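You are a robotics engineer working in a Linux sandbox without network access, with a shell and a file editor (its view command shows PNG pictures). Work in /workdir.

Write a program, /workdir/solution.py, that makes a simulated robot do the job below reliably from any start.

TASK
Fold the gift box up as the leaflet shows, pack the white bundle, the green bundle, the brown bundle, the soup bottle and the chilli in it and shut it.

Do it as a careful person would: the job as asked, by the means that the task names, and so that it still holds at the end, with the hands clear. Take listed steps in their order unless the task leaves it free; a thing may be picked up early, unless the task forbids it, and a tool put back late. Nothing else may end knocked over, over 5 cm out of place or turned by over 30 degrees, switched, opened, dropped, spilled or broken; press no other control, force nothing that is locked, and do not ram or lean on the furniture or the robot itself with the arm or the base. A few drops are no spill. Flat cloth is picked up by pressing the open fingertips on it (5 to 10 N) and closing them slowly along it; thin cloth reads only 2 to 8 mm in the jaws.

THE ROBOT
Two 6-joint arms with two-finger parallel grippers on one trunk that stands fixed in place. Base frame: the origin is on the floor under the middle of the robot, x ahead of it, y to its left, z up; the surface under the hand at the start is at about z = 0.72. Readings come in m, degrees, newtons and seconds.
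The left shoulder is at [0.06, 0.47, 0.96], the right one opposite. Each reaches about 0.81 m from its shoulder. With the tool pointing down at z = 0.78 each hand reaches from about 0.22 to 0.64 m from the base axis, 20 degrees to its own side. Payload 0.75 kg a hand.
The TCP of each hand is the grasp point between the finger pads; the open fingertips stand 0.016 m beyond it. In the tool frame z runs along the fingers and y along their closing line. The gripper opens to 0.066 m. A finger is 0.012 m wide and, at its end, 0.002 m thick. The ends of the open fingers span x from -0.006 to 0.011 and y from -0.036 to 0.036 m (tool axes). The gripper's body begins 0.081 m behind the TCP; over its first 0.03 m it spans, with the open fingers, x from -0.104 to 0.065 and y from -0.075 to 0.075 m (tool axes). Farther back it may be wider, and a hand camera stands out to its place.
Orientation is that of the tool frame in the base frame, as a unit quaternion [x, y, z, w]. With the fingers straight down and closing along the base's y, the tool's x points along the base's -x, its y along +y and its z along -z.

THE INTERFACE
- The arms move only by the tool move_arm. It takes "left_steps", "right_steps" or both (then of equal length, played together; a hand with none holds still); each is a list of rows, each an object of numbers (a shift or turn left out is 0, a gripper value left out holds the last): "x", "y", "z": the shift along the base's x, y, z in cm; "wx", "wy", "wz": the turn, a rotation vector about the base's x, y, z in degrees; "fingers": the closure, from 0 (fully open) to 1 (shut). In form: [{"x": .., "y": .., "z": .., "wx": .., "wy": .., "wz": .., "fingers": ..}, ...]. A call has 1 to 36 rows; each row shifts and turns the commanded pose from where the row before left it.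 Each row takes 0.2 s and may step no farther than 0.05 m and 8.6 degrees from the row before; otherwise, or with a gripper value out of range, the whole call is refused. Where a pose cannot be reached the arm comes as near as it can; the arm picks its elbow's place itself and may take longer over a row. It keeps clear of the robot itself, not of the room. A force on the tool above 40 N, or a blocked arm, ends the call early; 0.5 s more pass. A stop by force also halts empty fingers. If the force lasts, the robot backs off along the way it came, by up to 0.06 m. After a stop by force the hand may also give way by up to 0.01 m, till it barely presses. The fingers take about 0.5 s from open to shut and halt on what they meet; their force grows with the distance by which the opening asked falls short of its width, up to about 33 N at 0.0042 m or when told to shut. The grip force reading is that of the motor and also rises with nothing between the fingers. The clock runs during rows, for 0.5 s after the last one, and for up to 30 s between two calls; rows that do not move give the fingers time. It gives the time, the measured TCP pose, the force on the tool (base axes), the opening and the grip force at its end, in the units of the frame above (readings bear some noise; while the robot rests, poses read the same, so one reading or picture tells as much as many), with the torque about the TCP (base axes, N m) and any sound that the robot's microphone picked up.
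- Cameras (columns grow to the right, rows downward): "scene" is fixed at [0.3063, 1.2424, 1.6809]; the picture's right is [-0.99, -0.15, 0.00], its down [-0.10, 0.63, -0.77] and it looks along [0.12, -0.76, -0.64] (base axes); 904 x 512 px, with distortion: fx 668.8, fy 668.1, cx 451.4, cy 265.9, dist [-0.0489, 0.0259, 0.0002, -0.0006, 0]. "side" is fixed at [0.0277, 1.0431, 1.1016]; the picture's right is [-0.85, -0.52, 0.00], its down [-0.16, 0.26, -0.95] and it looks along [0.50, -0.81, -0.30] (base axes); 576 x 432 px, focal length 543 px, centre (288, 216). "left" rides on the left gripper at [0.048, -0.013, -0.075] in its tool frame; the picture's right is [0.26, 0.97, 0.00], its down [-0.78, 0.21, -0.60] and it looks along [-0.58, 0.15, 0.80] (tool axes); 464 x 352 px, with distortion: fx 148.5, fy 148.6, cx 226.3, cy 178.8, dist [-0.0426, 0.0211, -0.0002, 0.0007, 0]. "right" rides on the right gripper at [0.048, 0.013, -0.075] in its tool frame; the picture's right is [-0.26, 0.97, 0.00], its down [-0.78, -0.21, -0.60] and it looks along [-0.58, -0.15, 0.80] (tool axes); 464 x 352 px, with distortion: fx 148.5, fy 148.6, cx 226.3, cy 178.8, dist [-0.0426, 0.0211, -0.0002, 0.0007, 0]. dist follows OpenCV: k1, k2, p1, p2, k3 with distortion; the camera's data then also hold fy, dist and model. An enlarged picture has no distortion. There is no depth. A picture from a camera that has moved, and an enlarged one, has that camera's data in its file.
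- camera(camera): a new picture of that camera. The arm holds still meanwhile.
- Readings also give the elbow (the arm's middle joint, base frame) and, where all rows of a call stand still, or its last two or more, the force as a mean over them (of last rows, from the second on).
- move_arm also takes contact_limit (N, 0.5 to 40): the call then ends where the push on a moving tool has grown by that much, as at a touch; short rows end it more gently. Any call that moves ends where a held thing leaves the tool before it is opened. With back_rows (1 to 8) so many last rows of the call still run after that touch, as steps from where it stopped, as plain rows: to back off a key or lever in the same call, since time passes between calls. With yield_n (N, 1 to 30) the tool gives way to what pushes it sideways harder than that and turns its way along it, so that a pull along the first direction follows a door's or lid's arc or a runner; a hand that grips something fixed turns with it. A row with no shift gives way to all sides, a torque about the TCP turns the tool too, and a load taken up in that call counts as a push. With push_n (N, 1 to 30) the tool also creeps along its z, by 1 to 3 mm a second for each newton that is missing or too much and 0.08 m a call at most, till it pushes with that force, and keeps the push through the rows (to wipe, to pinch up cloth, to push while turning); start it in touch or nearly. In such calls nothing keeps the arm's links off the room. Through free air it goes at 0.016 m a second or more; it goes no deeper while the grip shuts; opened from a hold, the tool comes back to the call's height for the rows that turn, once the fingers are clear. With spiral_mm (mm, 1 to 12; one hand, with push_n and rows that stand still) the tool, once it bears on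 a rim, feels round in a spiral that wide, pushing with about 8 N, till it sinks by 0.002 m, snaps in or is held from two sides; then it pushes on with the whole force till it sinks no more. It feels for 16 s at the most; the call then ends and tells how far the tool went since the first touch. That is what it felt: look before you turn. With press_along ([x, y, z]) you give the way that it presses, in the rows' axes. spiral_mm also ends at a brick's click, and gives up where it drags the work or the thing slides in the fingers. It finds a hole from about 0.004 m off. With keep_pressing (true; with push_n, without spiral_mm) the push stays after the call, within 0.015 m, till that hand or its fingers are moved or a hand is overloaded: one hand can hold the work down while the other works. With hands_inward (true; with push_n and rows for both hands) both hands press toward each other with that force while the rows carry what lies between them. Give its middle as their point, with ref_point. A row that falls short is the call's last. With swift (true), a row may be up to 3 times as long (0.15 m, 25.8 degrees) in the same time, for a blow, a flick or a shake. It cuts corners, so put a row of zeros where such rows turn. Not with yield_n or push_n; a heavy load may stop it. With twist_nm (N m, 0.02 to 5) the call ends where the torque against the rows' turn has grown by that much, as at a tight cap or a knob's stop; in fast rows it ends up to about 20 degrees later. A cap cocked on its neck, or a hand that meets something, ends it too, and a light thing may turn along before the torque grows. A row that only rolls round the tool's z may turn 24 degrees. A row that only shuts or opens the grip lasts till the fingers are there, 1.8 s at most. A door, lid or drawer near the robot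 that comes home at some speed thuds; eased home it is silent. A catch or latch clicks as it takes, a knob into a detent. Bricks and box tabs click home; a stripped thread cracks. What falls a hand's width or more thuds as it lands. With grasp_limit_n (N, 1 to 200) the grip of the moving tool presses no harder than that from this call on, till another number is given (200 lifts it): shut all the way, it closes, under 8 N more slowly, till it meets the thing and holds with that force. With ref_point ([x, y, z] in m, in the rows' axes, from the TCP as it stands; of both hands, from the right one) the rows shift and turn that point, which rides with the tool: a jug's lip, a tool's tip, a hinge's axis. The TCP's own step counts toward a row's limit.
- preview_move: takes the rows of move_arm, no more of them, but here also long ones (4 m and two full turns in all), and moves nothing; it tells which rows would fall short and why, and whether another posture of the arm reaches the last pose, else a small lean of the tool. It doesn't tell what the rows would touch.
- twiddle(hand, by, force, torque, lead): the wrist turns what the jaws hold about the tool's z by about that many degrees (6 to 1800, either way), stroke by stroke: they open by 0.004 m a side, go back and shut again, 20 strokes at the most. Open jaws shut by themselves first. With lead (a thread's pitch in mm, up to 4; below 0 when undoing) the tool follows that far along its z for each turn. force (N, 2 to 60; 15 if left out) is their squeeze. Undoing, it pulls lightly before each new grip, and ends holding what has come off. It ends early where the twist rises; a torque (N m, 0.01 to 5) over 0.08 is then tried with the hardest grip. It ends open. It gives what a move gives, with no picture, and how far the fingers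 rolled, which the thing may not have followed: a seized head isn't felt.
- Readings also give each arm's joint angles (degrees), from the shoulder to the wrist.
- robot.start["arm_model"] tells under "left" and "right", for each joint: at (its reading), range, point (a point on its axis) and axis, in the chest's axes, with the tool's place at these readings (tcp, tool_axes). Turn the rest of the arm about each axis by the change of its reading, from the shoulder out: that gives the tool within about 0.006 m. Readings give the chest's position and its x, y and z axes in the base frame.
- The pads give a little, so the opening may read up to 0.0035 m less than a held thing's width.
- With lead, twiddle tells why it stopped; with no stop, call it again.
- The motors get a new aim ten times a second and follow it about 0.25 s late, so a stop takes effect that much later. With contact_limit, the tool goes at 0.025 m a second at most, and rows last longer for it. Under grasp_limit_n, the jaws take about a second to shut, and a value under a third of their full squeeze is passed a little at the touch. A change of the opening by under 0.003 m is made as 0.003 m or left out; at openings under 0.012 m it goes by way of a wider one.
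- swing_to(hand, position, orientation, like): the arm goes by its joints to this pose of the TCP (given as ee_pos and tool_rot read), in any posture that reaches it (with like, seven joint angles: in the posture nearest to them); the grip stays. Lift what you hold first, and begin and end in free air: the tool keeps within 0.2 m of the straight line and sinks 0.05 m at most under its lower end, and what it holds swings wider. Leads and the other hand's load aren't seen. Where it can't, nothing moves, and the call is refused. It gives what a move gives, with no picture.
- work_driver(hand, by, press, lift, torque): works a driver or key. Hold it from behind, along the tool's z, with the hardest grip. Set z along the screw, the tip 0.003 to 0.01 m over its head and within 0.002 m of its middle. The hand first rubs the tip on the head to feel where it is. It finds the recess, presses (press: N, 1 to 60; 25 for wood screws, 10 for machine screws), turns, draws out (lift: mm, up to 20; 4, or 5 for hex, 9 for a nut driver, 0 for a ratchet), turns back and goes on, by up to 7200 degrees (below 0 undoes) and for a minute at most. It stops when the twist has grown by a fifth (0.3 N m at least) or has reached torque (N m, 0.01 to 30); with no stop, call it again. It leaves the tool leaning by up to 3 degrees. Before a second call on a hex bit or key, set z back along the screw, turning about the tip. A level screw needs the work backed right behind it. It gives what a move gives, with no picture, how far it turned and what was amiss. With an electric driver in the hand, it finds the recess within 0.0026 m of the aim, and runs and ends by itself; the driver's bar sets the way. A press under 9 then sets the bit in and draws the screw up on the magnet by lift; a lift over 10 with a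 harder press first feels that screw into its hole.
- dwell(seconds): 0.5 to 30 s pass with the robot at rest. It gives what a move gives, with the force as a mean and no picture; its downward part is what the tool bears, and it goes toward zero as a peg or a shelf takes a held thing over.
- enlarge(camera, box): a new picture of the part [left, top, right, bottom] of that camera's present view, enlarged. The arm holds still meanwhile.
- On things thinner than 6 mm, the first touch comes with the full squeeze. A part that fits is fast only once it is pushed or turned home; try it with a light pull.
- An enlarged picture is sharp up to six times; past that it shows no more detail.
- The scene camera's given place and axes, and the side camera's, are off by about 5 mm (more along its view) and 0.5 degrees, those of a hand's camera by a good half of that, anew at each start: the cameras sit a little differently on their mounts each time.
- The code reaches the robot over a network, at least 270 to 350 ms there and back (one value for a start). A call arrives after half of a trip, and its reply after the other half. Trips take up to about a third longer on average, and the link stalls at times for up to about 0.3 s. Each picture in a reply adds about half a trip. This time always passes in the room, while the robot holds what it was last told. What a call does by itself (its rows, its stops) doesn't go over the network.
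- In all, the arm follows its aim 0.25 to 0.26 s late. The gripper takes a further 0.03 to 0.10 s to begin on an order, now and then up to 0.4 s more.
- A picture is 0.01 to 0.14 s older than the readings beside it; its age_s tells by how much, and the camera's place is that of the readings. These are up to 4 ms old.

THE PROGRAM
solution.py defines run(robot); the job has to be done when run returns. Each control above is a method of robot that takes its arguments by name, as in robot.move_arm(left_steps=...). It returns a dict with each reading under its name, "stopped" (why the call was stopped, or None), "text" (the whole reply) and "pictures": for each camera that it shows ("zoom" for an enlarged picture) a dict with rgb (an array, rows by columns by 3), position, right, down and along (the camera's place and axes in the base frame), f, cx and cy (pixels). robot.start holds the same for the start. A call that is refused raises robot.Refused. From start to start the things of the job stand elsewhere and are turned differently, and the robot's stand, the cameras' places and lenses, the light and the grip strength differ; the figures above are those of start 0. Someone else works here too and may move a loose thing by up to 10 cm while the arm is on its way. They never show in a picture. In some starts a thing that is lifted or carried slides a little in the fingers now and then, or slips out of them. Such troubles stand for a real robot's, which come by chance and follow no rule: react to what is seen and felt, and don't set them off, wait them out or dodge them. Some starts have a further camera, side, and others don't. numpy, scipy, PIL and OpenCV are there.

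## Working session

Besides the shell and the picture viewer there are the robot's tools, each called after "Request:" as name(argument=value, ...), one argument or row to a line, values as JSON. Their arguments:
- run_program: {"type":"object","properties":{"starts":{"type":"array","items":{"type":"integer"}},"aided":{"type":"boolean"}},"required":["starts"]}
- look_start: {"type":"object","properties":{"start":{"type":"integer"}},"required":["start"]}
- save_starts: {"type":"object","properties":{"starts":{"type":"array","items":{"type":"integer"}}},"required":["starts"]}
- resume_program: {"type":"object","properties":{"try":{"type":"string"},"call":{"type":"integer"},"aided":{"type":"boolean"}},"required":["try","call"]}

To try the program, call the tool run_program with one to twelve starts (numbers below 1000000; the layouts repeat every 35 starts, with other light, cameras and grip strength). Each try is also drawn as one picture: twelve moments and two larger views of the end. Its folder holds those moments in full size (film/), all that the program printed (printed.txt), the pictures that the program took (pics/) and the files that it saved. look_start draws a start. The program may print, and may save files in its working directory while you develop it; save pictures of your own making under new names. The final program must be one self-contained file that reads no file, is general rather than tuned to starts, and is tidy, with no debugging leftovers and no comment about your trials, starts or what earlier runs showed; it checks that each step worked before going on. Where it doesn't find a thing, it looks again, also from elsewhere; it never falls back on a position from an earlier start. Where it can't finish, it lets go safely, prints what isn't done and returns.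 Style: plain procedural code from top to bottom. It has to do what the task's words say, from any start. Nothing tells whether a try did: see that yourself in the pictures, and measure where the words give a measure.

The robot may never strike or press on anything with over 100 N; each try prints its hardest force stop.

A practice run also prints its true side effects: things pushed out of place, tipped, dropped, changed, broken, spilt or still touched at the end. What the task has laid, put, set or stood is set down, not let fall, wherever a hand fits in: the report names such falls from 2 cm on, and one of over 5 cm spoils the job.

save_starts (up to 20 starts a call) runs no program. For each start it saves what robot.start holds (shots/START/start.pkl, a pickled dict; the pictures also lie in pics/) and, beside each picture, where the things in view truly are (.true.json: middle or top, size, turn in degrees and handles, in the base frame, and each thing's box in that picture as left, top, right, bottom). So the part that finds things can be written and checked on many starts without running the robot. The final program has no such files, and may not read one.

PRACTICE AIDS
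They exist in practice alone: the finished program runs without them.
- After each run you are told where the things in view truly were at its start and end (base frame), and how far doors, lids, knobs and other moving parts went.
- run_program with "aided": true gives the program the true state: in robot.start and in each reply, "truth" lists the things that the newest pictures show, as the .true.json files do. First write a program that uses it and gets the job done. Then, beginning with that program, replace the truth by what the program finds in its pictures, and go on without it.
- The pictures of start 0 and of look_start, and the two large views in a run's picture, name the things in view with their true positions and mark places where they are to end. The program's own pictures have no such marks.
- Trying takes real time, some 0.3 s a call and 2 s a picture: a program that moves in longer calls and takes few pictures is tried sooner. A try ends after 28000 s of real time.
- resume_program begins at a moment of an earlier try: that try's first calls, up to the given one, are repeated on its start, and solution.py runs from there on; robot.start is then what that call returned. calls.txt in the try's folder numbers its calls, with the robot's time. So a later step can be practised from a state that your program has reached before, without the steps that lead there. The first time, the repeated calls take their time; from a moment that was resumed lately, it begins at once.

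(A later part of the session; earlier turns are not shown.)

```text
truly, at the start (base frame, m): gift box middle [0.382, 0.235, 0.721], turned 6.0 degrees; white bundle middle [0.452, -0.033, 0.73], turned -3.0 degrees; gift box inside top [0.382, 0.236, 0.723], turned 6.0 degrees; green bundle middle [0.329, -0.1, 0.73], turned 1.0 degrees; brown bundle middle [0.402, -0.261, 0.73], turned 103.0 degrees; soup bottle middle [0.558, -0.122, 0.732], turned 160.0 degrees; chilli middle [0.477, -0.279, 0.733], turned -151.0 degrees; gift box wall top middle [0.397, 0.097, 0.721], turned to -0.0 degrees (shut 90.0, open 0.0); gift box inner wall middle [0.401, 0.068, 0.721], turned to -0.0 degrees (shut 90.0, open 0.0); gift box front wall middle [0.394, 0.127, 0.721], turned to -0.0 degrees (shut 90.0, open 0.0); gift box left front ear middle [0.267, 0.113, 0.721], turned to -0.0 degrees (shut 90.0, open 0.0); gift box left side middle [0.255, 0.22, 0.721], turned to 0.0 degrees (shut 90.0, open 0.0); gift box right front ear middle [0.521, 0.142, 0.721], turned to -0.0 degrees (shut 90.0, open 0.0); gift box right side middle [0.509, 0.249, 0.721], turned to 0.0 degrees (shut 90.0, open 0.0); gift box back wall middle [0.37, 0.342, 0.721], turned to -0.0 degrees (shut 90.0, open 0.0); gift box left back ear middle [0.243, 0.327, 0.721], turned to 0.0 degrees (shut 90.0, open 0.0)
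truly, at the end (base frame, m): gift box middle [0.394, -0.069, 0.721], turned -1.0 degrees; white bundle middle [0.395, -0.118, 0.733], turned 0.0 degrees; green bundle middle [0.395, -0.083, 0.733], turned 179.0 degrees; brown bundle middle [0.393, -0.054, 0.733], turned 179.0 degrees; soup bottle middle [0.425, -0.018, 0.735], turned 180.0 degrees; chilli middle [0.342, -0.016, 0.736], turned -94.0 degrees; gift box wall top middle [0.393, -0.148, 0.775], turned to 89.8 degrees (shut 90.0, open 0.0); gift box front wall middle [0.393, -0.151, 0.748], turned to 89.5 degrees (shut 90.0, open 0.0); gift box left front ear middle [0.321, -0.147, 0.748], turned to 89.6 degrees (shut 90.0, open 0.0); gift box inner wall middle [0.393, -0.144, 0.748], turned to 89.5 degrees (shut 90.0, open 0.0); gift box lid flap middle [0.393, -0.139, 0.751], turned to 86.9 degrees (shut 90.0, open 0.0); gift box right front ear middle [0.465, -0.148, 0.748], turned to 89.6 degrees (shut 90.0, open 0.0); gift box lid middle [0.394, -0.062, 0.774], turned to 92.9 degrees (shut 90.0, open 0.0); gift box left lid wing middle [0.298, -0.064, 0.753], turned to 91.8 degrees (shut 90.0, open 0.0); gift box left side middle [0.292, -0.068, 0.748], turned to 89.5 degrees (shut 90.0, open 0.0); gift box right lid wing middle [0.49, -0.066, 0.753], turned to 93.2 degrees (shut 90.0, open 0.0)
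truly, parts that move: gift box wall top turns from 90 (shut) to 0 (open) degrees: -0 at the start, -0.3 to 97.2 on the way, 89.8 at the end; gift box inner wall turns from 90 (shut) to 0 (open) degrees: -0 at the start, -0 to 110.4 on the way, 89.5 at the end; gift box front wall turns from 90 (shut) to 0 (open) degrees: -0 at the start, -0.1 to 90.5 on the way, 89.5 at the end; gift box left front ear turns from 90 (shut) to 0 (open) degrees: -0 at the start, -51.5 to 156.3 on the way, 89.6 at the end; gift box left side turns from 90 (shut) to 0 (open) degrees: 0 at the start, 0 to 152.6 on the way, 89.5 at the end; gift box right front ear turns from 90 (shut) to 0 (open) degrees: -0 at the start, -77.9 to 155.8 on the way, 89.6 at the end; gift box right side turns from 90 (shut) to 0 (open) degrees: 0 at the start, 0 to 160.8 on the way, 89.6 at the end; gift box back wall turns from 90 (shut) to 0 (open) degrees: -0 at the start, -0.2 to 90.5 on the way, 87.6 at the end

start 75: the program ran to its end; ended at 1971 s after 799 calls; force stops 0; side effects: none; picture: runs/080_start75/film.png
truly, at the start (base frame, m): gift box middle [0.365, 0.239, 0.721], turned -19.0 degrees; white bundle middle [0.366, -0.008, 0.73], turned -3.0 degrees; gift box inside top [0.366, 0.241, 0.723], turned -19.0 degrees; green bundle middle [0.356, -0.128, 0.73], turned -17.0 degrees; brown bundle middle [0.46, -0.283, 0.73], turned 4.0 degrees; soup bottle middle [0.308, -0.262, 0.732], turned 98.0 degrees; chilli middle [0.502, -0.169, 0.733], turned -173.0 degrees; gift box front wall middle [0.33, 0.137, 0.721], turned to -0.0 degrees (shut 90.0, open 0.0); gift box wall top middle [0.32, 0.109, 0.721], turned to -0.0 degrees (shut 90.0, open 0.0);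 gift box inner wall middle [0.31, 0.081, 0.721], turned to -0.0 degrees (shut 90.0, open 0.0); gift box right front ear middle [0.451, 0.095, 0.721], turned to -0.0 degrees (shut 90.0, open 0.0); gift box left front ear middle [0.209, 0.18, 0.721], turned to -0.0 degrees (shut 90.0, open 0.0); gift box right side middle [0.487, 0.197, 0.721], turned to 0.0 degrees (shut 90.0, open 0.0); gift box left side middle [0.244, 0.281, 0.721], turned to 0.0 degrees (shut 90.0, open 0.0); gift box back wall middle [0.401, 0.341, 0.721], turned to -0.0 degrees (shut 90.0, open 0.0); gift box right back ear middle [0.522, 0.298, 0.721], turned to 0.0 degrees (shut 90.0, open 0.0)
truly, at the end (base frame, m): gift box middle [0.41, -0.065, 0.721], turned 0.0 degrees; white bundle middle [0.41, -0.111, 0.733], turned 1.0 degrees; gift box inside top [0.41, -0.063, 0.723], turned 0.0 degrees; green bundle middle [0.407, -0.08, 0.733], turned 1.0 degrees; brown bundle middle [0.409, -0.05, 0.733], turned -180.0 degrees; soup bottle middle [0.436, -0.015, 0.735], turned -179.0 degrees; chilli middle [0.356, -0.012, 0.736], turned 66.0 degrees; gift box wall top middle [0.41, -0.144, 0.775], turned to 86.0 degrees (shut 90.0, open 0.0); gift box front wall middle [0.41, -0.147, 0.748], turned to 89.5 degrees (shut 90.0, open 0.0); gift box left front ear middle [0.338, -0.144, 0.748], turned to 89.6 degrees (shut 90.0, open 0.0); gift box inner wall middle [0.41, -0.14, 0.749], turned to 93.2 degrees (shut 90.0, open 0.0); gift box lid flap middle [0.41, -0.135, 0.747], turned to 85.9 degrees (shut 90.0, open 0.0); gift box right front ear middle [0.482, -0.143, 0.748], turned to 89.6 degrees (shut 90.0, open 0.0); gift box lid middle [0.41, -0.058, 0.772], turned to 93.9 degrees (shut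 90.0, open 0.0); gift box left side middle [0.308, -0.066, 0.748], turned to 89.6 degrees (shut 90.0, open 0.0); gift box left lid wing middle [0.314, -0.062, 0.751], turned to 92.6 degrees (shut 90.0, open 0.0)
truly, parts that move: gift box front wall turns from 90 (shut) to 0 (open) degrees: -0 at the start, -0.1 to 90.5 on the way, 89.5 at the end; gift box wall top turns from 90 (shut) to 0 (open) degrees: -0 at the start, -0.3 to 97.6 on the way, 86 at the end; gift box inner wall turns from 90 (shut) to 0 (open) degrees: -0 at the start, -0 to 109.2 on the way, 93.2 at the end; gift box right front ear turns from 90 (shut) to 0 (open) degrees: -0 at the start, -77.5 to 156.9 on the way, 89.6 at the end; gift box left front ear turns from 90 (shut) to 0 (open) degrees: -0 at the start, -67.3 to 155.6 on the way, 89.6 at the end; gift box right side turns from 90 (shut) to 0 (open) degrees: 0 at the start, 0 to 160.6 on the way, 89.6 at the end; gift box left side turns from 90 (shut) to 0 (open) degrees: 0 at the start, 0 to 157.4 on the way, 89.6 at the end; gift box back wall turns from 90 (shut) to 0 (open) degrees: -0 at the start, -0.8 to 90.5 on the way, 88.2 at the end

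start 76: the program ran to its end; ended at 2349 s after 1011 calls; force stops 0; side effects: none; picture: runs/080_start76/film.png
truly, at the start (base frame, m): gift box middle [0.362, 0.225, 0.721], turned 11.0 degrees; white bundle middle [0.358, -0.005, 0.73], turned -174.0 degrees; gift box inside top [0.362, 0.227, 0.723], turned 11.0 degrees; green bundle middle [0.661, -0.142, 0.73], turned -67.0 degrees; brown bundle middle [0.318, -0.183, 0.73], turned 136.0 degrees; soup bottle middle [0.479, -0.271, 0.732], turned -27.0 degrees; chilli middle [0.432, -0.08, 0.733], turned 82.0 degrees; gift box front wall middle [0.382, 0.119, 0.721], turned to -0.0 degrees (shut 90.0, open 0.0); gift box wall top middle [0.387, 0.089, 0.721], turned to -0.0 degrees (shut 90.0, open 0.0); gift box inner wall middle [0.393, 0.06, 0.721], turned to -0.0 degrees (shut 90.0, open 0.0); gift box right front ear middle [0.507, 0.143, 0.721], turned to -0.0 degrees (shut 90.0, open 0.0); gift box left front ear middle [0.256, 0.096, 0.721], turned to -0.0 degrees (shut 90.0, open 0.0); gift box right side middle [0.488, 0.248, 0.721], turned to 0.0 degrees (shut 90.0, open 0.0); gift box left side middle [0.236, 0.202, 0.721], turned to 0.0 degrees (shut 90.0, open 0.0); gift box back wall middle [0.342, 0.331, 0.721], turned to -0.0 degrees (shut 90.0, open 0.0); gift box right back ear middle [0.468, 0.354, 0.721], turned to 0.0 degrees (shut 90.0, open 0.0)
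truly, at the end (base frame, m): gift box middle [0.399, -0.07, 0.721], turned -2.0 degrees; white bundle middle [0.397, -0.117, 0.733], turned -2.0 degrees; gift box inside top [0.399, -0.068, 0.723], turned -2.0 degrees; green bundle middle [0.398, -0.087, 0.733], turned -2.0 degrees; brown bundle middle [0.398, -0.058, 0.733], turned 177.0 degrees; soup bottle middle [0.428, -0.023, 0.735], turned -2.0 degrees; chilli middle [0.349, -0.017, 0.736], turned 141.0 degrees; gift box wall top middle [0.396, -0.149, 0.775], turned to 85.1 degrees (shut 90.0, open 0.0); gift box front wall middle [0.396, -0.152, 0.748], turned to 89.5 degrees (shut 90.0, open 0.0); gift box left front ear middle [0.323, -0.146, 0.748], turned to 89.6 degrees (shut 90.0, open 0.0); gift box inner wall middle [0.396, -0.145, 0.749], turned to 94.1 degrees (shut 90.0, open 0.0); gift box lid flap middle [0.396, -0.141, 0.746], turned to 87.1 degrees (shut 90.0, open 0.0); gift box right front ear middle [0.468, -0.151, 0.748], turned to 89.6 degrees (shut 90.0, open 0.0); gift box lid middle [0.399, -0.065, 0.771], turned to 93.0 degrees (shut 90.0, open 0.0); gift box left lid wing middle [0.302, -0.064, 0.751], turned to 91.6 degrees (shut 90.0, open 0.0); gift box left side middle [0.297, -0.066, 0.748], turned to 89.5 degrees (shut 90.0, open 0.0)
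truly, parts that move: gift box front wall turns from 90 (shut) to 0 (open) degrees: -0 at the start, -0.1 to 90.5 on the way, 89.5 at the end; gift box wall top turns from 90 (shut) to 0 (open) degrees: -0 at the start, -0.1 to 97.9 on the way, 85.1 at the end; gift box inner wall turns from 90 (shut) to 0 (open) degrees: -0 at the start, -0 to 110.1 on the way, 94.1 at the end; gift box right front ear turns from 90 (shut) to 0 (open) degrees: -0 at the start, -77 to 155.4 on the way, 89.6 at the end; gift box left front ear turns from 90 (shut) to 0 (open) degrees: -0 at the start, -52.7 to 157.1 on the way, 89.6 at the end; gift box right side turns from 90 (shut) to 0 (open) degrees: 0 at the start, 0 to 160.5 on the way, 89.5 at the end; gift box left side turns from 90 (shut) to 0 (open) degrees: 0 at the start, 0 to 153 on the way, 89.5 at the end; gift box back wall turns from 90 (shut) to 0 (open) degrees: -0 at the start, -0.9 to 90.5 on the way, 89.3 at the end
```

```bash
cd /workdir && W=260 dev/sum 080
```

```text
# 080_start44
521 ! ['heard: click, click']
DONE 792 t1914 {'x': 396, 'y': -60, 'yaw': 1, 'Fr': 90, 'To': 89, 'In': 90, 'Li': 92, 'Fl': 87, 'FFE': 90, 'NS': 90, 'NFE': 90, 'NW': 93, 'Ba': 87}
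# 080_start45
570 ! ['heard: click, click']
DONE 843 t1990 {'x': 399, 'y': -65, 'yaw': -2, 'Fr': 90, 'To': 86, 'In': 93, 'Li': 91, 'Fl': 88, 'FFE': 90, 'NS': 90, 'NFE': 90, 'NW': 92, 'Ba': 87}
# 080_start50
517 ! ['heard: click, click']
DONE 781 t1878 {'x': 398, 'y': -71, 'yaw': -2, 'Fr': 90, 'To': 83, 'In': 96, 'Li': 92, 'Fl': 88, 'FFE': 90, 'NS': 90, 'NFE': 90, 'NW': 92, 'Ba': 89}
# 080_start51
586 ! ['heard: click, click']
DONE 887 t2167 {'x': 401, 'y': -62, 'yaw': 1, 'Fr': 90, 'To': 89, 'In': 90, 'Li': 92, 'Fl': 88, 'FFE': 90, 'NS': 90, 'NFE': 90, 'NW': 93, 'Ba': 91}
# 080_start52
552 ! ['heard: click, click']
DONE 820 t1967 {'x': 394, 'y': -64, 'yaw': 4, 'Fr': 90, 'To': 79, 'In': 100, 'Li': 92, 'Fl': 88, 'FFE': 90, 'NS': 90, 'NFE': 90, 'NW': 94, 'Ba': 88}
# 080_start53
518 ! ['heard: click, click']
DONE 780 t1894 {'x': 402, 'y': -58, 'yaw': -1, 'Fr': 90, 'To': 88, 'In': 91, 'Li': 94, 'Fl': 86, 'FFE': 90, 'NS': 90, 'NFE': 90, 'NW': 93, 'Ba': 88}
# 080_start54
622 ! ['heard: click, click']
DONE 885 t2086 {'x': 399, 'y': -61, 'yaw': 1, 'Fr': 90, 'To': 86, 'In': 93, 'Li': 93, 'Fl': 87, 'FFE': 90, 'NS': 90, 'NFE': 90, 'NW': 92, 'Ba': 87}
# 080_start70
534 ! ['heard: click, click']
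DONE 800 t1938 {'x': 406, 'y': -61, 'yaw': 0, 'Fr': 90, 'To': 85, 'In': 94, 'Li': 93, 'Fl': 87, 'FFE': 90, 'NS': 90, 'NFE': 90, 'NW': 93, 'Ba': 89}
# 080_start72
565 ! ['heard: click, click']
DONE 830 t2036 {'x': 397, 'y': -67, 'yaw': -2, 'Fr': 90, 'To': 82, 'In': 97, 'Li': 92, 'Fl': 88, 'FFE': 90, 'NS': 90, 'NFE': 90, 'NW': 92, 'Ba': 91}
# 080_start74
521 ! ['heard: click, click']
DONE 827 t1980 {'x': 394, 'y': -69, 'yaw': -1, 'Fr': 90, 'To': 90, 'In': 90, 'Li': 93, 'Fl': 87, 'FFE': 90, 'NS': 90, 'NFE': 90, 'NW': 92, 'Ba': 87}
# 080_start75
532 ! ['heard: click, click']
DONE 799 t1971 {'x': 410, 'y': -65, 'yaw': 0, 'Fr': 90, 'To': 86, 'In': 93, 'Li': 94, 'Fl': 86, 'FFE': 90, 'NS': 90, 'NFE': 90, 'NW': 93, 'Ba': 88}
# 080_start76
727 ! ['heard: click, click']
DONE 1011 t2348 {'x': 399, 'y': -70, 'yaw': -2, 'Fr': 90, 'To': 85, 'In': 94, 'Li': 93, 'Fl': 87, 'FFE': 90, 'NS': 90, 'NFE': 90, 'NW': 92, 'Ba': 89}
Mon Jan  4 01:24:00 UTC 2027
```

```bash
cd /workdir/src && cat e_fold.py
```

```text
# ------------------------------------------------------------------------------------------ folding

# Where the box lies for each part of the work, so that both arms reach what they have to:
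# x, y, yaw and how far the yaw may be off. A standoff is added to x once an arm has come too near the trunk.
SIDES_STATION = (398, 85, 5, 2.5)
PRYING_STATION = (405, 145, 5, 9)
FRONT_STATION = (385, -25, 0, 2)
LID_STATION = (402, -62, 0, 2.5)


def hold(hand, spot, R, width, force=20):
    """Press the fingertips on flat card."""
    hover(hand, (*spot, 120), R, OPEN)
    move(hand, at((*spot, 70), R, width), at((*spot, 15), R))
    work(hand, at((*spot, 3), R), step=3)
    press(hand, force)
    require(finger(hand)[2] < 16, f"the {hand} hand did not get down to the card")


def drag(hand, poses, pull):
    """Pull the box through these poses (x, y, yaw) under the pressing fingertips, and let go."""
    point, R = finger(hand), tip_pose(hand, joints(hand))[1]
    for pose in poses + poses[-1:]:
        state["box"].update(zip(POSE, pose))
        start, end = tip_pose(hand, joints(hand))[0], at(point, R)["p"]
        push = pull * (end - start) / max(4, length(end - start)) - 14 * UP
        work(hand, over(start, R, push=push), over(end, R, push=push), step=12)
    press(hand, 0)
    rise(hand, 120)


def slide(station):
    """Drag the box to a station by its floor, and turn it by its lid while the other hand pins the floor."""
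    x, y, yaw, tolerance = state["station"] = station
    pin, leans = np.array([0, -25, 0]), (20, -np.interp(y, [50, 145], [20, 42]))
    for slack in np.linspace(1, 1.5, 10):
        left, right = (box_frame()[0].T @ pointing(90, 0, lean) for lean in leans)
        hover("left", (0, 25, 120), left, OPEN)
        (axes, origin), turn = box_frame(), yaw - state["box"]["yaw"]
        way = np.array([x + state["standoff"], y, 0]) + rz(yaw) @ pin - origin - axes @ pin
        if length(way) < 5 * slack and abs(turn) < tolerance * slack:
            return
        if length(way) > 12 or abs(turn) < tolerance * slack:
            hold("left", (0, 25), left, 0, 14)
            drag("left", [(*(origin + way)[:2], state["box"]["yaw"])], 3.5)
            continue
        spot = np.clip(2.5 * state["box"]["yaw"], -80, 80), 265
        swing("left", at((*spot, 120), pointing(-90)))
        hold("right", pin[:2], right, 0, 7)
        hold("left", spot, pointing(-90), 0, 14)
        axes, origin = box_frame()
        drag("left", [(*(origin + axes @ pin - rz(angle) @ pin)[:2], angle)
                      for angle in state["box"]["yaw"] + turn * np.array([0.6, 1.2])], 5)
        rise("right", 120)
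        rest("right")
    raise Trouble("the box can't be slid into place")


def crease(name, along):
    """A point of a panel's crease on the table, the way out from it and the panel's depth."""
    panel = PANELS[name]
    out = np.cross(UP, panel["axis"])
    hinge = panel["hinge"] + np.abs(panel["axis"]) * along
    return hinge, out, ((panel["outline"] - hinge[:2]) @ out[:2]).max()


def pry(hand, name, along, heading):
    """Lift a flat panel's edge: one finger stands on the crease, the other rocks the edge up.

    First the hand leans outward till the inner finger slips, which shows that the outer one is on the table.
    """
    if state["box"].get(name, 0) > 8:
        return
    hinge, out, depth = crease(name, along)
    inner = -np.sign(pointing(heading)[:, 1] @ out) / 2
    width, point = depth + 11, hinge - 6.5 * out

    def leaning(angle):
        return pointing(heading, *(angle * out[:2]))

    for lean, force in ((3, 12), (2.5, 12), (1.5, 11), (3.5, 12), (0.5, 12), (3, 14), (2, 10), (4.5, 12)):
        R, y = leaning(lean), inner * width
        hover(hand, point + 100 * UP, R, width, y)
        move(hand, at(point + 25 * UP, R, y=y))
        move(hand, at(point + 10 * UP, R, y=y), step=8)
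        work(hand, at(point + 3 * UP, R, y=y), step=2)
        press(hand, 20, y)
        grip(hand, 0, force)
        gripped, pivot = opening(hand), finger(hand, inner * opening(hand))
        while opening(hand) > max(gripped - 1.5, depth - 2) and lean < 8:
            lean += 0.5
            work(hand, at(pivot, leaning(lean), y=inner * gripped, push=-21 * UP))
        y = inner * opening(hand)
        pivot = finger(hand, y)
        if -9 < opening(hand) - depth < 9:
            rocking = *np.arange(lean, -1.2, -0.4), -36
            work(hand, *[at(pivot, leaning(angle), y=y, push=-21 * UP) for angle in rocking], turn=3)
            if opening(hand) > depth - 12:
                R = leaning(-36)
                move(hand, at(pivot, R, width, y, push=-10 * UP), at(pivot + 8 * UP, R, y=y),
                     at(pivot + 80 * UP, leaning(-15), y=y))
                state["box"][name] = 16
                return
        press(hand, 0)
        rise(hand, 100)
        rest("right")
        slide(state["station"])
    raise Trouble(f"the {name} panel can't be lifted off the table")


def push_over(hand, name, along, R, end, force=0, seconds=0):
    """Hook a finger under a pried panel, push it over to the angle end, press it there and let go."""
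    hinge, out, depth = crease(name, along)
    y = OPEN / 2 * np.sign(R[:, 1] @ out)
    start = state["box"][name]

    def ray(angle):
        return out * np.cos(np.radians(angle)) + UP * np.sin(np.radians(angle))

    def behind(angle):
        reach, below = np.interp(angle, [60, 100], [depth, depth - 9]), np.interp(angle, [60, 100], [16, 0])
        point = hinge + reach * ray(angle) + (HALF_CARD - below) * UP - HALF_CARD * ray(angle + 90)
        return np.maximum(point, [-np.inf, -np.inf, 3])

    outside = hinge + out * (depth * ray(start) @ out + 8)
    move(hand, at(outside + 80 * UP, R, OPEN, y))
    move(hand, at(outside + max(5, behind(start)[2]) * UP, R, y=y), step=15)
    work(hand, *[at(behind(angle), R, y=y, push=2.5 * ray(max(angle, 60) + 90))
                 for angle in np.linspace(start, end, 12)], step=6)
    if force:
        work(hand, at(behind(end + 8), R, y=y, push=(2.5 + 0.1 * force) * ray(end + 90) - 0.9 * force * UP))
    if seconds:
        wait(seconds)
    clear = behind(0.5 * end) + 5 * out
    move(hand, *[at(point, R, y=y) for point in (behind(110), behind(90), clear, clear + 60 * UP)], step=12)


def fold_up(name, along, R, wanted, overfolds):
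    """Overfold a pried panel with the left hand until it stays at the wanted angle or beyond."""
    hinge, out, _ = crease(name, along)
    above = hinge - 25 * out + 130 * UP
    hover("left", above, R, OPEN)
    for overfold in overfolds:
        if state["box"][name] < wanted:
            push_over("left", name, along, R, *overfold)
            state["box"][name] = wanted + 5
            state["box"].update({ear: -40 for ear, panel in PANELS.items() if panel["parent"] == name})
            hover("left", above, R, OPEN)
    require(state["box"][name] > wanted - 4, f"the {name} does not stay up")


def twist_ear(hand, name, heading):
    """Take an ear of a standing side by its faces and turn it in, well past the right angle."""
    hinge = PANELS[name]["hinge"]
    s, t = np.sign(hinge[:2])

    def on_ear(angle, height=36):
        turn = rz(s * t * angle)
        return hinge + turn @ [0, t * 36, height], turn @ pointing(heading)

    for _ in range(3):
        if state["box"][name] > 60:
            return
        hover(hand, *on_ear(-12, 110), OPEN)
        move(hand, at(*on_ear(-12, 80)), at(*on_ear(-12)), step=15)
        grip(hand, 0, 25)
        held = 0.7 < opening(hand) < 8
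        if held:
            work(hand, *[at(*on_ear(angle)) for angle in np.linspace(-12, 160, 25)], turn=8)
            held = opening(hand) > 0.7
            work(hand, *[at(*on_ear(angle)) for angle in np.linspace(160, 88, 10)], turn=8)
        grip(hand, 30)
        rise(hand, 110)
        if held:
            state["box"][name] = 83
    require(state["box"][name] > 60, f"the {name} can't be turned in")


def measure_arms():
    slide(SIDES_STATION)
    rest("left")
    calibrate(NEAR_STANDS)


def pry_sides():
    slide(PRYING_STATION)
    pry("left", "far side", 45, -90)
    pry("left", "near side", 0, -90)


def raise_sides_and_back_ears():
    slide(SIDES_STATION)
    rest("left")
    hold("right", (15, -70), pointing(-90, 0, -30), 20)
    for end, along in (("near", 20), ("far", 40)):
        if state["box"].get(end + " back ear", 0) < 60:
            overfolds = (140, 20, 15), (142, 21, 30), (144, 21, 30)
            fold_up(end + " side", along, pointing(90, 0, 10), 89, overfolds)
    twist_ear("left", "far back ear", -90)
    twist_ear("left", "near back ear", 90)
    rise("right", 110)
    rest("right")


def turn_front_ears_in():
    slide(FRONT_STATION)
    hold("left", (0, 25), pointing(90, 0, 20), 40)
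    twist_ear("right", "far front ear", 90)
    twist_ear("right", "near front ear", -90)
    rise("left", 130)


# ---------------------------------------------------------------------------------- the front wall

FRONT_U = 60  # where along the front wall the right hand works
WALL_TOP = 57


def front_ray(angle):
    return rx(-angle) @ [0, -1, 0]


def lift_front_wall():
    """Get the shut fingers under the front wall and push it upright."""
    R, foot = pointing(0, 0, -42), np.array([FRONT_U, -81.5, HALF_CARD])
    hover("right", (FRONT_U, -150, 110), pointing(60, 0, -15), OPEN)
    move("right", at((FRONT_U, -207, 90), R, 0))
    move("right", at((FRONT_U, -207, 60), R), at((FRONT_U, -207, 5), R), step=15)
    move("right", at((FRONT_U, -188, 4), R), step=5)
    work("right", *[at(foot + np.interp(a, [0, 60], [104, 90]) * front_ray(a), R,
                       push=1.5 * front_ray(max(a, 45) + 90)) for a in np.linspace(5, 88, 16)], step=10)
    state["box"].update(front=50, top=20, inner=20)


def pinch_walls(z, width, force, lifts):
    """Pinch both walls at the height z. Tells whether they came together.

    The tabs scrape over the floor, so the hand lifts a little and rocks till the pinch gets them through.
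    """
    R = pointing(0, 6)
    work("right", at((FRONT_U, -84, z), R, width, -width / 2, push=-force * UP), step=2)
    middle = FRONT_U, -79, finger("right")[2]
    work("right", at(middle - UP, R, 10), step=2)
    grip("right", 0)
    for lift, lean in itertools.product(lifts, (0, -8)):
        if opening("right") > 11:
            work("right", at(middle, pointing(0, 6, lean), push=lift * UP))
            wait(3)
    work("right", at(middle, R))
    return 7 < opening("right") < 12


def roll_inner_wall():
    """Open the fingers to push the inner wall over the ears and down, then pinch it to the front wall."""
    def lowered(z):
        share, width = np.interp(z, [20, 55], [0, 1]), np.interp(z, [30, 55], [41, 50])
        return at((FRONT_U, -43, z), pointing(0, 6 - 6 * share, -25 * share), width, width / 2, push=-4 * UP)

    R, top = pointing(0, 0, -25), np.array([FRONT_U, -81.5, 54.7])
    sweep = [at(top + 35 * front_ray(a), R, 52, 26, a / 60 * front_ray(a + 90)) for a in range(110, 180, 11)]
    work("right", at(top + 35 * front_ray(95), R, 0, push=1.5 * front_ray(190)), *sweep, lowered(52), step=6)
    work("right", lowered(42), lowered(30), step=4)
    closed = pinch_walls(16, 28, 2, (2, 4)) or pinch_walls(3, 31, 4, (2, 4, 0, 3, 5, 0, 6, 0))
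    require(closed, "the inner wall did not fold down")


def hold_wall_top(hand, u, v, R, force):
    """Press the shut fingertips on the narrow top of the front wall."""
    for spot in ((u, v), (u, v - 3), (u, v + 3), (u, v)):
        rise(hand, 110)
        hover(hand, (*spot, 110), R, OPEN)
        move(hand, at((*spot, 85), R, 0), at((*spot, 68), R), step=10)
        work(hand, at((*spot, WALL_TOP - 1), R), at((*spot, WALL_TOP - 3), R, push=-4 * UP), step=3)
        if finger(hand)[2] > WALL_TOP - 4:
            return press(hand, force)
    raise Trouble("the top of the front wall can't be felt")


def lock_front_wall():
    """Press on the top of the double wall and ease the pinch, till the tabs click home."""
    state["fixed"] = ("front", "top", "inner", "far side", "near side", "far front ear", "near front ear")
    state["box"].update(dict.fromkeys(state["fixed"], 90))
    hold_wall_top("left", -68, -79, pointing(75, -20, 14), 10)
    for force in (20, 24, 28):
        grip("right", 0, 3)
        press("left", force)
        grip("right", 13, 3)
        if state["clicks"] >= 2:
            break
        press("left", 6)
        grip("right", 0)
    rise("left", 110)
    grip("right", 30)
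    rise("right", 110)
    if state["clicks"] < 2:
        state["fixed"] = ()
        state["box"].update(front=55, top=50, inner=55)
        raise Trouble("the tabs did not click home")


def fold_front_wall():
    pry("right", "inner", 0, 0)
    hold("left", (0, 25), pointing(90, 0, 28), 40)
    lift_front_wall()
    roll_inner_wall()
    lock_front_wall()


# ----------------------------------------------------------------------------------------- the lid

def raise_wings_and_flap():
    """The wings must stand square to pass inside the walls; the flap's spring is to hold the lid shut."""
    rest("right")
    slide(LID_STATION)
    pry("left", "far wing", 240, -90)
    pry("left", "near wing", 240, -90)
    pry("left", "flap", 0, 0)
    rest("left")
    hold("right", (-40, 175), pointing(-90, 0, -30), 0)
    for name in ("near wing", "far wing"):
        fold_up(name, 250, pointing(90, 0, 10), 88, [(168, 5), (168, 12, 5), (168, 18, 15)])
    fold_up("flap", 60, pointing(0), 49, [(116,), (125,), (135,)])
    rise("right", 130)
    rest("left")


LID_PANELS = ("back", "lid", "flap", "far wing", "near wing")
BEHIND_BACK = 84.3  # v of a fingertip that touches the upright back wall


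def on_lid(back, lid, along, above=0):
    """A point of the lid, at these angles of the back wall's and the lid's creases."""
    return np.array([0, 81.5, HALF_CARD]) + rx(back) @ ([0, 53.2, 0] + rx(lid) @ [0, along, above])


def on_flap(back, lid, flap, along, above=0):
    return on_lid(back, lid, 153.1) + rx(back + lid + flap) @ [0, along, above]


def raise_lid():
    """Pull the lid up by its flap, keeping it taut so that the bend goes into the back wall's crease."""
    def by_flap(back, along=22, taut=False):
        lean = max(34 - back, -11)
        pull = taut * rx(back) @ [0, np.interp(back, [0, 60], [3, 7]), 1]
        return at(on_flap(back, 0, 90 - back - lean, along) + [-50, 0, 0], pointing(0, 0, lean), push=pull)

    hold("right", (-50, 12), pointing(0, 0, -20), 0, 22)
    start = state["box"].get("back", 0)
    swing("left", dict(by_flap(start, 110), width=42))
    move("left", by_flap(start, 80), by_flap(start))
    grip("left", 0, 25)
    for back in np.linspace(start, 74, 4)[1:]:
        work("left", *[by_flap(angle, taut=True) for angle in np.linspace(start, back, 6)], step=15)
        require(0.7 < opening("left") < 8, "the lid's flap is not in the fingers")
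        state["loose"], state["box"]["back"], start = LID_PANELS, 0.55 * (back - 20), back
    wait(15)
    work("left", *map(by_flap, np.linspace(74, 32, 8)), step=15)
    grip("left", 55)
    move("left", by_flap(32, 100))
    rest("left")
    rise("right", 130)


def astride(lid, push, v=BEHIND_BACK, z=45):
    """The left hand with one fingertip behind the back wall, at v and z, and the other on the lid."""
    R = pointing(0, 0, 92.7 - 0.9 * lid)
    return at([0, v, z] - OPEN * R[:, 1], R, OPEN, -OPEN / 2, push)


def felt_lid():
    """The lid's angle, from the left finger that bears on it."""
    upper, lower = finger("left", -OPEN / 2), finger("left", OPEN / 2)
    return 89.5 - np.degrees(np.arctan2(upper[2] - WALL_TOP, lower[1] - 2 - upper[1]))


def lower_lid(lid, down, ahead):
    """Rock the left hand till the lid has this angle, pressing harder while it lags. Gives that force."""
    work("left", astride(lid, (0, -ahead, -down)), turn=3)
    while felt_lid() < lid - 2.5 and down < 13:
        down += 2
        work("left", astride(lid, (0, -ahead, -down)))
    return down


def push_lid_over():
    """Hold the box by its front wall, get under the lid and push it up and half over the box."""
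    R, low = pointing(0, 0, -36), pointing(0, 0, 68)
    hold_wall_top("right", 0, -81, R, 18)
    if length(box_frame()[1][:2] - LID_STATION[:2]) > 30:
        drag("right", [(*LID_STATION[:2], state["box"]["yaw"])], 4)
        hold_wall_top("right", 0, -81, R, 18)
    swing("left", at((0, 380, 130), pointing(0, 0, 30), 0))
    move("left", at((0, 350, 50), low), at((0, 250, 50), low))
    work("left", at((0, 229, 86), low), at((0, 179, 141), low, OPEN, -OPEN / 2),
         astride(27, (0, -1, 0), 165, 42), astride(27, (0, -2, 0), 110, 42), astride(27, (0, -3, -1), z=38),
         step=12)
    require(finger("left", OPEN / 2)[1] < BEHIND_BACK + 12, "the back wall did not come up")
    lower_lid(54, 2, 2)
    require(felt_lid() > 49, "the lid's wings did not go in")
    lower_lid(54, 2, 0)
    press("right", 0)
    move("right", at((0, -85, 66), R), at((0, -160, 90), R))


def tuck_flap():
    """Lower the lid step by step, while the right hand bends the flap in past the front wall."""
    R, force = pointing(0, 0, -35), 2

    def bending(lid, flap, force):
        point = on_flap(89, lid, flap, np.interp(lid, [70, 80], [28, 19]), -3)
        point[1] += np.clip(finger("left", OPEN / 2)[1] - BEHIND_BACK, -3, 6)
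        return at(point, R, push=(0, force, 0))

    def bend(*aims):
        work("right", *aims, step=5)
        return np.clip(force + 0.4 * (in_box_frame(aims[-1]["p"]) - finger("right"))[1], 1, 7)

    lower_lid(62, 2, 0)
    move("right", at((0, -160, 170), R), bending(55, 0, 0))
    force = bend(*[bending(62, flap, force * (flap > 70)) for flap in np.linspace(0, 110, 12)])
    for flap in (110, 119, 128):
        down = lower_lid(62, 2, force / 2)
        for lid in range(62, 81, 3):
            force = bend(bending(min(lid, felt_lid() + 5), flap, force))
            down = lower_lid(lid, down, force / 2)
            if felt_lid() < lid - 3.5:
                break
        else:
            work("right", at((0, -88, 68), R), step=4)
            move("right", at((0, -150, 120), R))
            return
    raise Trouble("the lid's flap does not pass the front wall")


def lid_is_down():
    """Whether, seen from the front, the lid's red print begins right behind the front wall."""
    swing("right", at((0, -170, 170), pointing(90, 0, 10), OPEN))
    view = take_view("right")
    axes, origin = box_frame()
    band = origin + table_grid((-70, -58), (70, -52), 2, WALL_TOP) @ axes.T
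    return sample(tones(view)["red"], project(view, band)).mean() > 0.3


def shut_lid():
    push_lid_over()
    tuck_flap()
    lower_lid(93, 4, 0)
    require(felt_lid() > 88, "the lid does not go down")
    rise("left", 120)
    rest("left")
    wait(10)
    require(lid_is_down(), "the lid does not stay down")
    rest("right")


# ----------------------------------------------------------------------------------------- the job

def let_go():
    """Stop pushing, open the fingers and take the hands away."""
    for hand in HANDS:
        try:
            start_afresh(hand)
            press(hand, 0)
            grip(hand, min(OPEN, opening(hand) + 15))
            rise(hand, 130)
            rest(hand)
        except (Trouble, state["robot"].Refused) as trouble:
            print(f"The {hand} hand could not be taken away: {trouble}.")


def look_around():
    rest("right")
    calibrate(FAR_STANDS)


def pack_things():
    for name in THINGS:
        if name not in state["packed"]:
            bring(name, pack=True)
            state["packed"].append(name)


# A step that goes wrong is begun again; it leaves out what is done already.
STEPS = [look_around, clear_table, measure_arms, pry_sides, raise_sides_and_back_ears, clear_table,
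         turn_front_ears_in, fold_front_wall, raise_wings_and_flap, raise_lid, pack_things, shut_lid]


def begin(robot):
    state.clear()
    state.update(robot=robot, reply=robot.start, clicks=0, rounds=[], searches=0, standoff=0, things={},
                 packed=[], fixed=(), loose=(), box=dict(zip(POSE, SIDES_STATION)))
    for hand in HANDS:
        state[hand] = dict(errors=np.zeros(16), width=opening(hand))
        start_afresh(hand)


def attempt(step):
    """Tells whether the step worked."""
    try:
        step()
    except (Trouble, state["robot"].Refused) as trouble:
        print(f"Trouble: {trouble}.")
        let_go()
        return False
    return True


def run(robot):
    begin(robot)
    for number, step in enumerate(STEPS):
        if not any(attempt(step) for _ in range(3)):
            print("Not done: " + ", ".join(left.__name__.replace("_", " ") for left in STEPS[number:]))
            return
    print("The box is folded, packed and shut.")
```

```bash
cd /workdir && ls pics tmp | head -80; find . -iname "*leaf*" | head; ls runs | head -20
```

```text
pics:

tmp:
D.pkl
R.npy
R.pkl
bench0.pkl
bench1.pkl
cals.pkl
leaf.png
log.pkl
m.png
m1.png
m2.png
out.txt
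rec.pkl
rect.png
rect.py
sc0.png
sc1.png
spot.pkl
src_065
src_069
src_074
t.py
./tmp/leaf.png
002_start0
003_start9
004_start9
005_start3
005_start7
005_start9
006_start7
006_start8
006_start9
007_start9
008_start9
009_start9
010_start9
011_start9
012_start9
013_start9
014_start9
015_start9
016_start9
017_start9
```

```bash
cd /workdir/src && cat a_arms.py
```

```text
"""Fold the gift box, pack the five things in it and shut it.

Lengths are in mm, angles in degrees and forces in N. The table frame is the base frame with z = 0
on the table. The box frame lies under the middle of the box's floor, with u along the front wall
and v toward the lid. Card springs back, so every crease is first folded well past its final angle.
"""
import itertools
import re

import cv2
import numpy as np
from scipy.optimize import least_squares
from scipy.spatial.transform import Rotation

# What is known so far:
#   robot, reply    the robot and its last readings
#   left, right     each arm's goal, command, load, opening and measured errors
#   box             the box's x, y and yaw, and the angle of each panel that has been folded
#   fixed, loose    the panels that are locked at their angles, and those whose angles are only guessed
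#   things, packed  where each thing lies (x, y, yaw), and which are in the box
#   rounds          the sights of the flat blank from which the arms' errors were learnt
#   clicks, searches, standoff   clicks heard, searches for a thing so far, extra distance from the trunk
state = {}


class Trouble(Exception):
    """A step did not work."""


def require(condition, complaint):
    if not condition:
        raise Trouble(complaint)


# ---------------------------------------------------------------------------------------- geometry

UP = np.array([0.0, 0.0, 1.0])
DOWN = np.diag([-1.0, 1.0, -1.0])


def rx(angle):
    c, s = np.cos(np.radians(angle)), np.sin(np.radians(angle))
    return np.array([[1, 0, 0], [0, c, -s], [0, s, c]])


def ry(angle):
    c, s = np.cos(np.radians(angle)), np.sin(np.radians(angle))
    return np.array([[c, 0, s], [0, 1, 0], [-s, 0, c]])


def rz(angle):
    c, s = np.cos(np.radians(angle)), np.sin(np.radians(angle))
    return np.array([[c, -s, 0], [s, c, 0], [0, 0, 1]])


def matrix(turn):
    return Rotation.from_rotvec(np.radians(turn)).as_matrix()


def turn_of(R):
    return Rotation.from_matrix(R).as_rotvec(degrees=True)


def length(vector):
    return np.linalg.norm(vector, axis=-1)


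def pointing(heading, lean_u=0, lean_v=0):
    """Fingers down and closing along v, then turned by heading, the wrist leaning toward u and v."""
    return matrix([-lean_v, lean_u, 0]) @ rz(heading) @ DOWN


def box_frame():
    box = state["box"]
    return rz(box["yaw"]), np.array([box["x"], box["y"], 0])


def in_box_frame(point):
    axes, origin = box_frame()
    return (point - origin) @ axes


# -------------------------------------------------------------------------------------------- arms

HANDS = {"left": -1, "right": 1}
TABLE_HEIGHT = 720
UPPER_ARM, FOREARM, HAND, ELBOW_KINK = 305.85, 300.0, 199.7, 11.227
LIMITS = np.array([[-175, 175], [-104, 70], [2, 178], [-175, 175], [-105, 126], [-175, 175]])
STIFFNESS = np.array([43, 265, 227, 78, 37, 10.4]) * 1000  # N mm per radian
TIP = np.array([3.0, 0.0, 16.0])  # the point between the fingertips, from the TCP
OPEN = 66
FULL_GRIP = 200
# Corners of the gripper's body and of its cameras, from the tip, in tool axes.
HULL = np.array([(x, side * y, z) for side in (-1, 1) for x, y, z in (
    (22, 75, -97), (-22, 75, -97), (22, 75, -130), (-22, 75, -130),
    (65, 22, -91), (-104, 25, -97), (-120, 25, -130))])


def shoulder(hand):
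    return np.array([60.0, -470.0 * HANDS[hand], 960.0 - TABLE_HEIGHT])


def forward(hand, q):
    """The TCP's place, the tool's axes and the Jacobian at the joint angles q."""
    s = HANDS[hand]
    R1 = rz(s * q[0])
    R3 = R1 @ ry(q[1] + q[2] - 90)
    R4 = R3 @ rx(s * q[3])
    R = R4 @ ry(q[4]) @ rx(s * q[5]) @ ry(90)
    base = shoulder(hand)
    elbow = base + R1 @ ry(q[1] + ELBOW_KINK) @ UP * UPPER_ARM
    wrist = elbow + R3[:, 0] * FOREARM
    p = wrist + R[:, 2] * HAND
    axes = np.array([s * UP, R1[:, 1], R1[:, 1], s * R3[:, 0], R4[:, 1], s * R[:, 2]])
    pivots = np.array([base, base, elbow, wrist, wrist, wrist])
    return p, R, np.r_[np.cross(axes, p - pivots).T, axes.T]


def inverse(hand, p, R):
    """The joint angles for a pose of the TCP, or None if it is too far."""
    s = HANDS[hand]
    wrist = p - HAND * R[:, 2] - shoulder(hand)
    c = (wrist @ wrist - UPPER_ARM ** 2 - FOREARM ** 2) / (2 * UPPER_ARM * FOREARM)
    if abs(c) > 1:
        return None
    inward = np.arctan2(FOREARM * np.sqrt(1 - c * c), UPPER_ARM + FOREARM * c)
    q1 = np.degrees(np.arctan2(wrist[1], wrist[0]))
    q2 = np.degrees(np.arctan2(length(wrist[:2]), wrist[2]) - inward) - ELBOW_KINK
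    q3 = np.degrees(np.arccos(c)) + ELBOW_KINK
    M = (rz(q1) @ ry(q2 + q3 - 90)).T @ R @ ry(-90)
    q4, q5, q6 = np.degrees([np.arctan2(M[1, 0], -M[2, 0]), np.arccos(np.clip(M[0, 0], -1, 1)),
                             np.arctan2(M[0, 1], M[0, 2])])
    return np.array([s * q1, q2, q3, s * q4, q5, s * q6])


def levers(hand, q):
    """The level distances (m) from each joint's axis to the TCP and to the wrist."""
    _, R, J = forward(hand, q)
    return J[2] / 1000, (J[2] - HAND * np.cross(J[3:].T, R[:, 2])[:, 2]) / 1000


def misreading(hand, q, errors):
    """How far the joints truly lie from their readings: fixed offsets, and flex under the weight."""
    tool, wrist = levers(hand, q)
    return errors[:6] + np.r_[0, errors[6:10] * [wrist[1], wrist[2], tool[3], tool[4]], 0]


def lead(hand, q, load):
    """How far the command must lead each joint to bear the weight and a load, and its friction."""
    tool, wrist = levers(hand, q)
    _, R, J = forward(hand, q)
    torque = J.T @ np.r_[load[:3], load[3:] + np.cross(R @ TIP, load[:3])]
    sag = [0, 2.7 * wrist[1], 2.37 * wrist[2] - 0.56 * tool[2], 2.9 * tool[3], 4.5 * tool[4], 0]
    give = np.degrees(torque / STIFFNESS)
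    friction = [0.34, max(0.15, abs(1.55 * wrist[1] + 0.5 * give[1])),
                0.19 + abs(0.87 * wrist[2] + 0.45 * give[2]), 0.16, 0.09, 0.32]
    return sag + give, np.array(friction)


def joints(hand):
    """The joint readings, refined with the TCP's finer reading."""
    reply = state["reply"]
    q = np.delete(reply[hand + "_joint angles"], 2).astype(float)
    p, _, J = forward(hand, q)
    miss = np.array(reply[hand + "_ee_pos"]) * 1000 - TABLE_HEIGHT * UP - p
    q[:3] += np.degrees(np.linalg.lstsq(J[:3, :3], miss, rcond=0.05)[0])
    return q


def opening(hand):
    return state["reply"][hand + "_gripper_width"] * 1000


def tip_pose(hand, q):
    """Where the tip truly is when the joints read q."""
    p, R, _ = forward(hand, q + misreading(hand, q, state[hand]["errors"]))
    return p + R @ TIP, R


def finger(hand, y=0):
    """The point y along the closing line from the tip, in the box frame."""
    p, R = tip_pose(hand, joints(hand))
    return in_box_frame(p + R[:, 1] * y)


def solve(hand, p, R):
    """The readings at which the tip truly has this pose, or None."""
    q = inverse(hand, p - R @ TIP, R)
    if q is None:
        return None
    errors = state[hand]["errors"]
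    q = q - misreading(hand, q - misreading(hand, q, errors), errors)
    within = (q > LIMITS[:, 0] + 1.5).all() and (q < LIMITS[:, 1] - 1.5).all()
    return q if within and q[2] > 20 and q[4] > 7 else None


def solve_nearly(hand, p, R):
    """The same, but with the wrist leaning a little toward the shoulder where that is needed."""
    axis = np.cross(UP, shoulder(hand) - p)
    answers = (solve(hand, p, matrix(lean * axis / length(axis)) @ R) for lean in range(7))
    return next((q for q in answers if q is not None), None)


def over(point, R, width=None, y=0, push=(0, 0, 0)):
    """An aim in the table frame for the point y along the closing line, pushing there with a force."""
    arm = R[:, 1] * y
    return dict(p=point - arm, R=R, width=width, load=np.r_[push, np.cross(arm, push)])


def at(point, R, width=None, y=0, push=(0, 0, 0)):
    """The same in the box frame."""
    axes, origin = box_frame()
    return over(origin + axes @ point, axes @ R, width, y, axes @ push)


def send(hand, rows, **options):
    state["reply"] = state["robot"].move_arm(**{hand + "_steps": rows}, **options)
    state["clicks"] += state["reply"]["text"].count("click")
    return state["reply"]


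def wait(seconds):
    state["reply"] = state["robot"].dwell(seconds=seconds)
    state["clicks"] += state["reply"]["text"].count("click")


def start_afresh(hand):
    """Take the arm as it stands, as the robot does after a stop."""
    q = joints(hand)
    load = np.zeros(6)
    state[hand].update(goal=q, command=q + 0.8 * lead(hand, q, load)[0], load=load, moves=0)


def play(hand, path, free):
    """Drive through a path of (joints, load, width). A move through free air also learns its miss."""
    arm = state[hand]
    last = joints(hand) if free and not arm["load"].any() else arm["goal"]
    ahead, friction = lead(hand, last, arm["load"])
    side = np.clip((arm["command"] - last - ahead) / friction, -1, 1)
    p, R, _ = forward(hand, arm["command"])
    path = [(last, arm["load"], arm["width"])] + path
    rows, reached = [], []
    for i, (q, load, width) in enumerate(path):
        ahead, friction = lead(hand, q, load)
        side = np.clip(side + (path[max(i, 1)][0] - path[max(i, 1) - 1][0]) / 0.02, -1, 1)
        command = np.clip(q + ahead + side * friction, LIMITS[:, 0] + 0.5, LIMITS[:, 1] - 0.5)
        next_p, next_R, _ = forward(hand, command)
        step = np.r_[(next_p - p) / 10, turn_of(next_R @ R.T)]
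        parts = int(max(length(step[:3]) / 4.9, length(step[3:]) / 8.5)) + 1
        row = dict(zip(("x", "y", "z", "wx", "wy", "wz"), map(float, step / parts)))
        if width != arm["width"]:
            row["fingers"] = float(np.clip(1 - width / OPEN, 0, 1))
        rows += [row] * parts
        reached += [i] * parts
        p, R = next_p, next_R
        arm.update(command=command, goal=q, load=load, width=width)
    for first in range(0, len(rows), 36):
        reply = send(hand, rows[first:first + 36])
        if reply["stopped"] or "out of reach" in reply["text"]:
            start_afresh(hand)
            if "robot's body" in reply["text"]:
                state["standoff"] = min(state["standoff"] + 8, 16)
            if free and not reply["stopped"] and length(forward(hand, arm["goal"])[0] - p) < 25:
                return
            require("left the tool" in reply["text"], f"the {hand} arm was stopped on its way")
            row = re.search(r"in row (\d+)", reply["text"])
            done = min(first + (int(row.group(1)) if row else 36), len(rows) - 1)
            arm["width"] = None
            return play(hand, path[reached[done]:], free)
    if free and not arm["load"].any():
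        arm["command"] = command + (joints(hand) - q) * (0.35 if arm["moves"] > 1 else 0.8)
        arm["moves"] += 1


def straight_path(hand, q, load, width, aims, step, turn):
    """The path from the joints q through the aims, in steps of at most step and turn, or None."""
    p, R = tip_pose(hand, q)
    path = []
    for aim in aims:
        shift, spin, more = aim["p"] - p, turn_of(aim["R"] @ R.T), aim["load"] - load
        wider = 0 if aim["width"] is None else aim["width"] - width
        count = int(np.ceil(max(1, length(shift) / step, length(spin) / turn, length(more[:3]) / 10)))
        for t in np.arange(1, count + 1) / count:
            before, q = q, solve_nearly(hand, p + shift * t, matrix(spin * t) @ R)
            if q is None or np.abs(q - before).max() > 90:
                return None
            path.append((q, load + more * t, width + wider * t))
        p, R, load, width = aim["p"], aim["R"], aim["load"], width + wider
    return path


def move(hand, *aims, step=30, turn=6, free=True):
    arm = state[hand]
    path = straight_path(hand, arm["goal"], arm["load"], arm["width"], aims, step, turn)
    require(path, f"the {hand} arm cannot reach where it has to go")
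    play(hand, path, free)


def work(hand, *aims, step=30, turn=6):
    """A move in touch with something."""
    move(hand, *aims, step=step, turn=turn, free=False)


def swing(hand, aim):
    """Go through free air by the joints."""
    arm = state[hand]
    q = solve_nearly(hand, aim["p"], aim["R"])
    require(q is not None, f"the {hand} arm cannot reach where it has to go")
    way = q - arm["goal"]
    count = int(max(np.abs(way) @ [1.6, 1.6, 1.2, 0.5, 0.5, 0.5], np.abs(way).max()) / 7) + 1
    width = arm["width"] if aim["width"] is None else aim["width"]
    play(hand, [(arm["goal"] + way * (i + 1) / count, np.zeros(6), width) for i in range(count)], True)


def grip(hand, width, force=FULL_GRIP):
    send(hand, [{"fingers": float(np.clip(1 - width / OPEN, 0, 1))}], grasp_limit_n=force)
    state[hand]["width"] = width


def press(hand, force, y=0):
    """Press down where the hand stands."""
    state[hand]["goal"] = joints(hand)
    R = box_frame()[0].T @ tip_pose(hand, joints(hand))[1]
    work(hand, at(finger(hand, y) - UP, R, y=y, push=-force * UP))


def rise(hand, height, width=None):
    """Stop pushing and go straight up."""
    p, R = tip_pose(hand, state[hand]["goal"])
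    move(hand, over(p, R), over([p[0], p[1], max(height, p[2])], R, width))


def rest(hand):
    swing(hand, over((360, 30 - 330 * HANDS[hand], 170), pointing(45 * HANDS[hand])))
```

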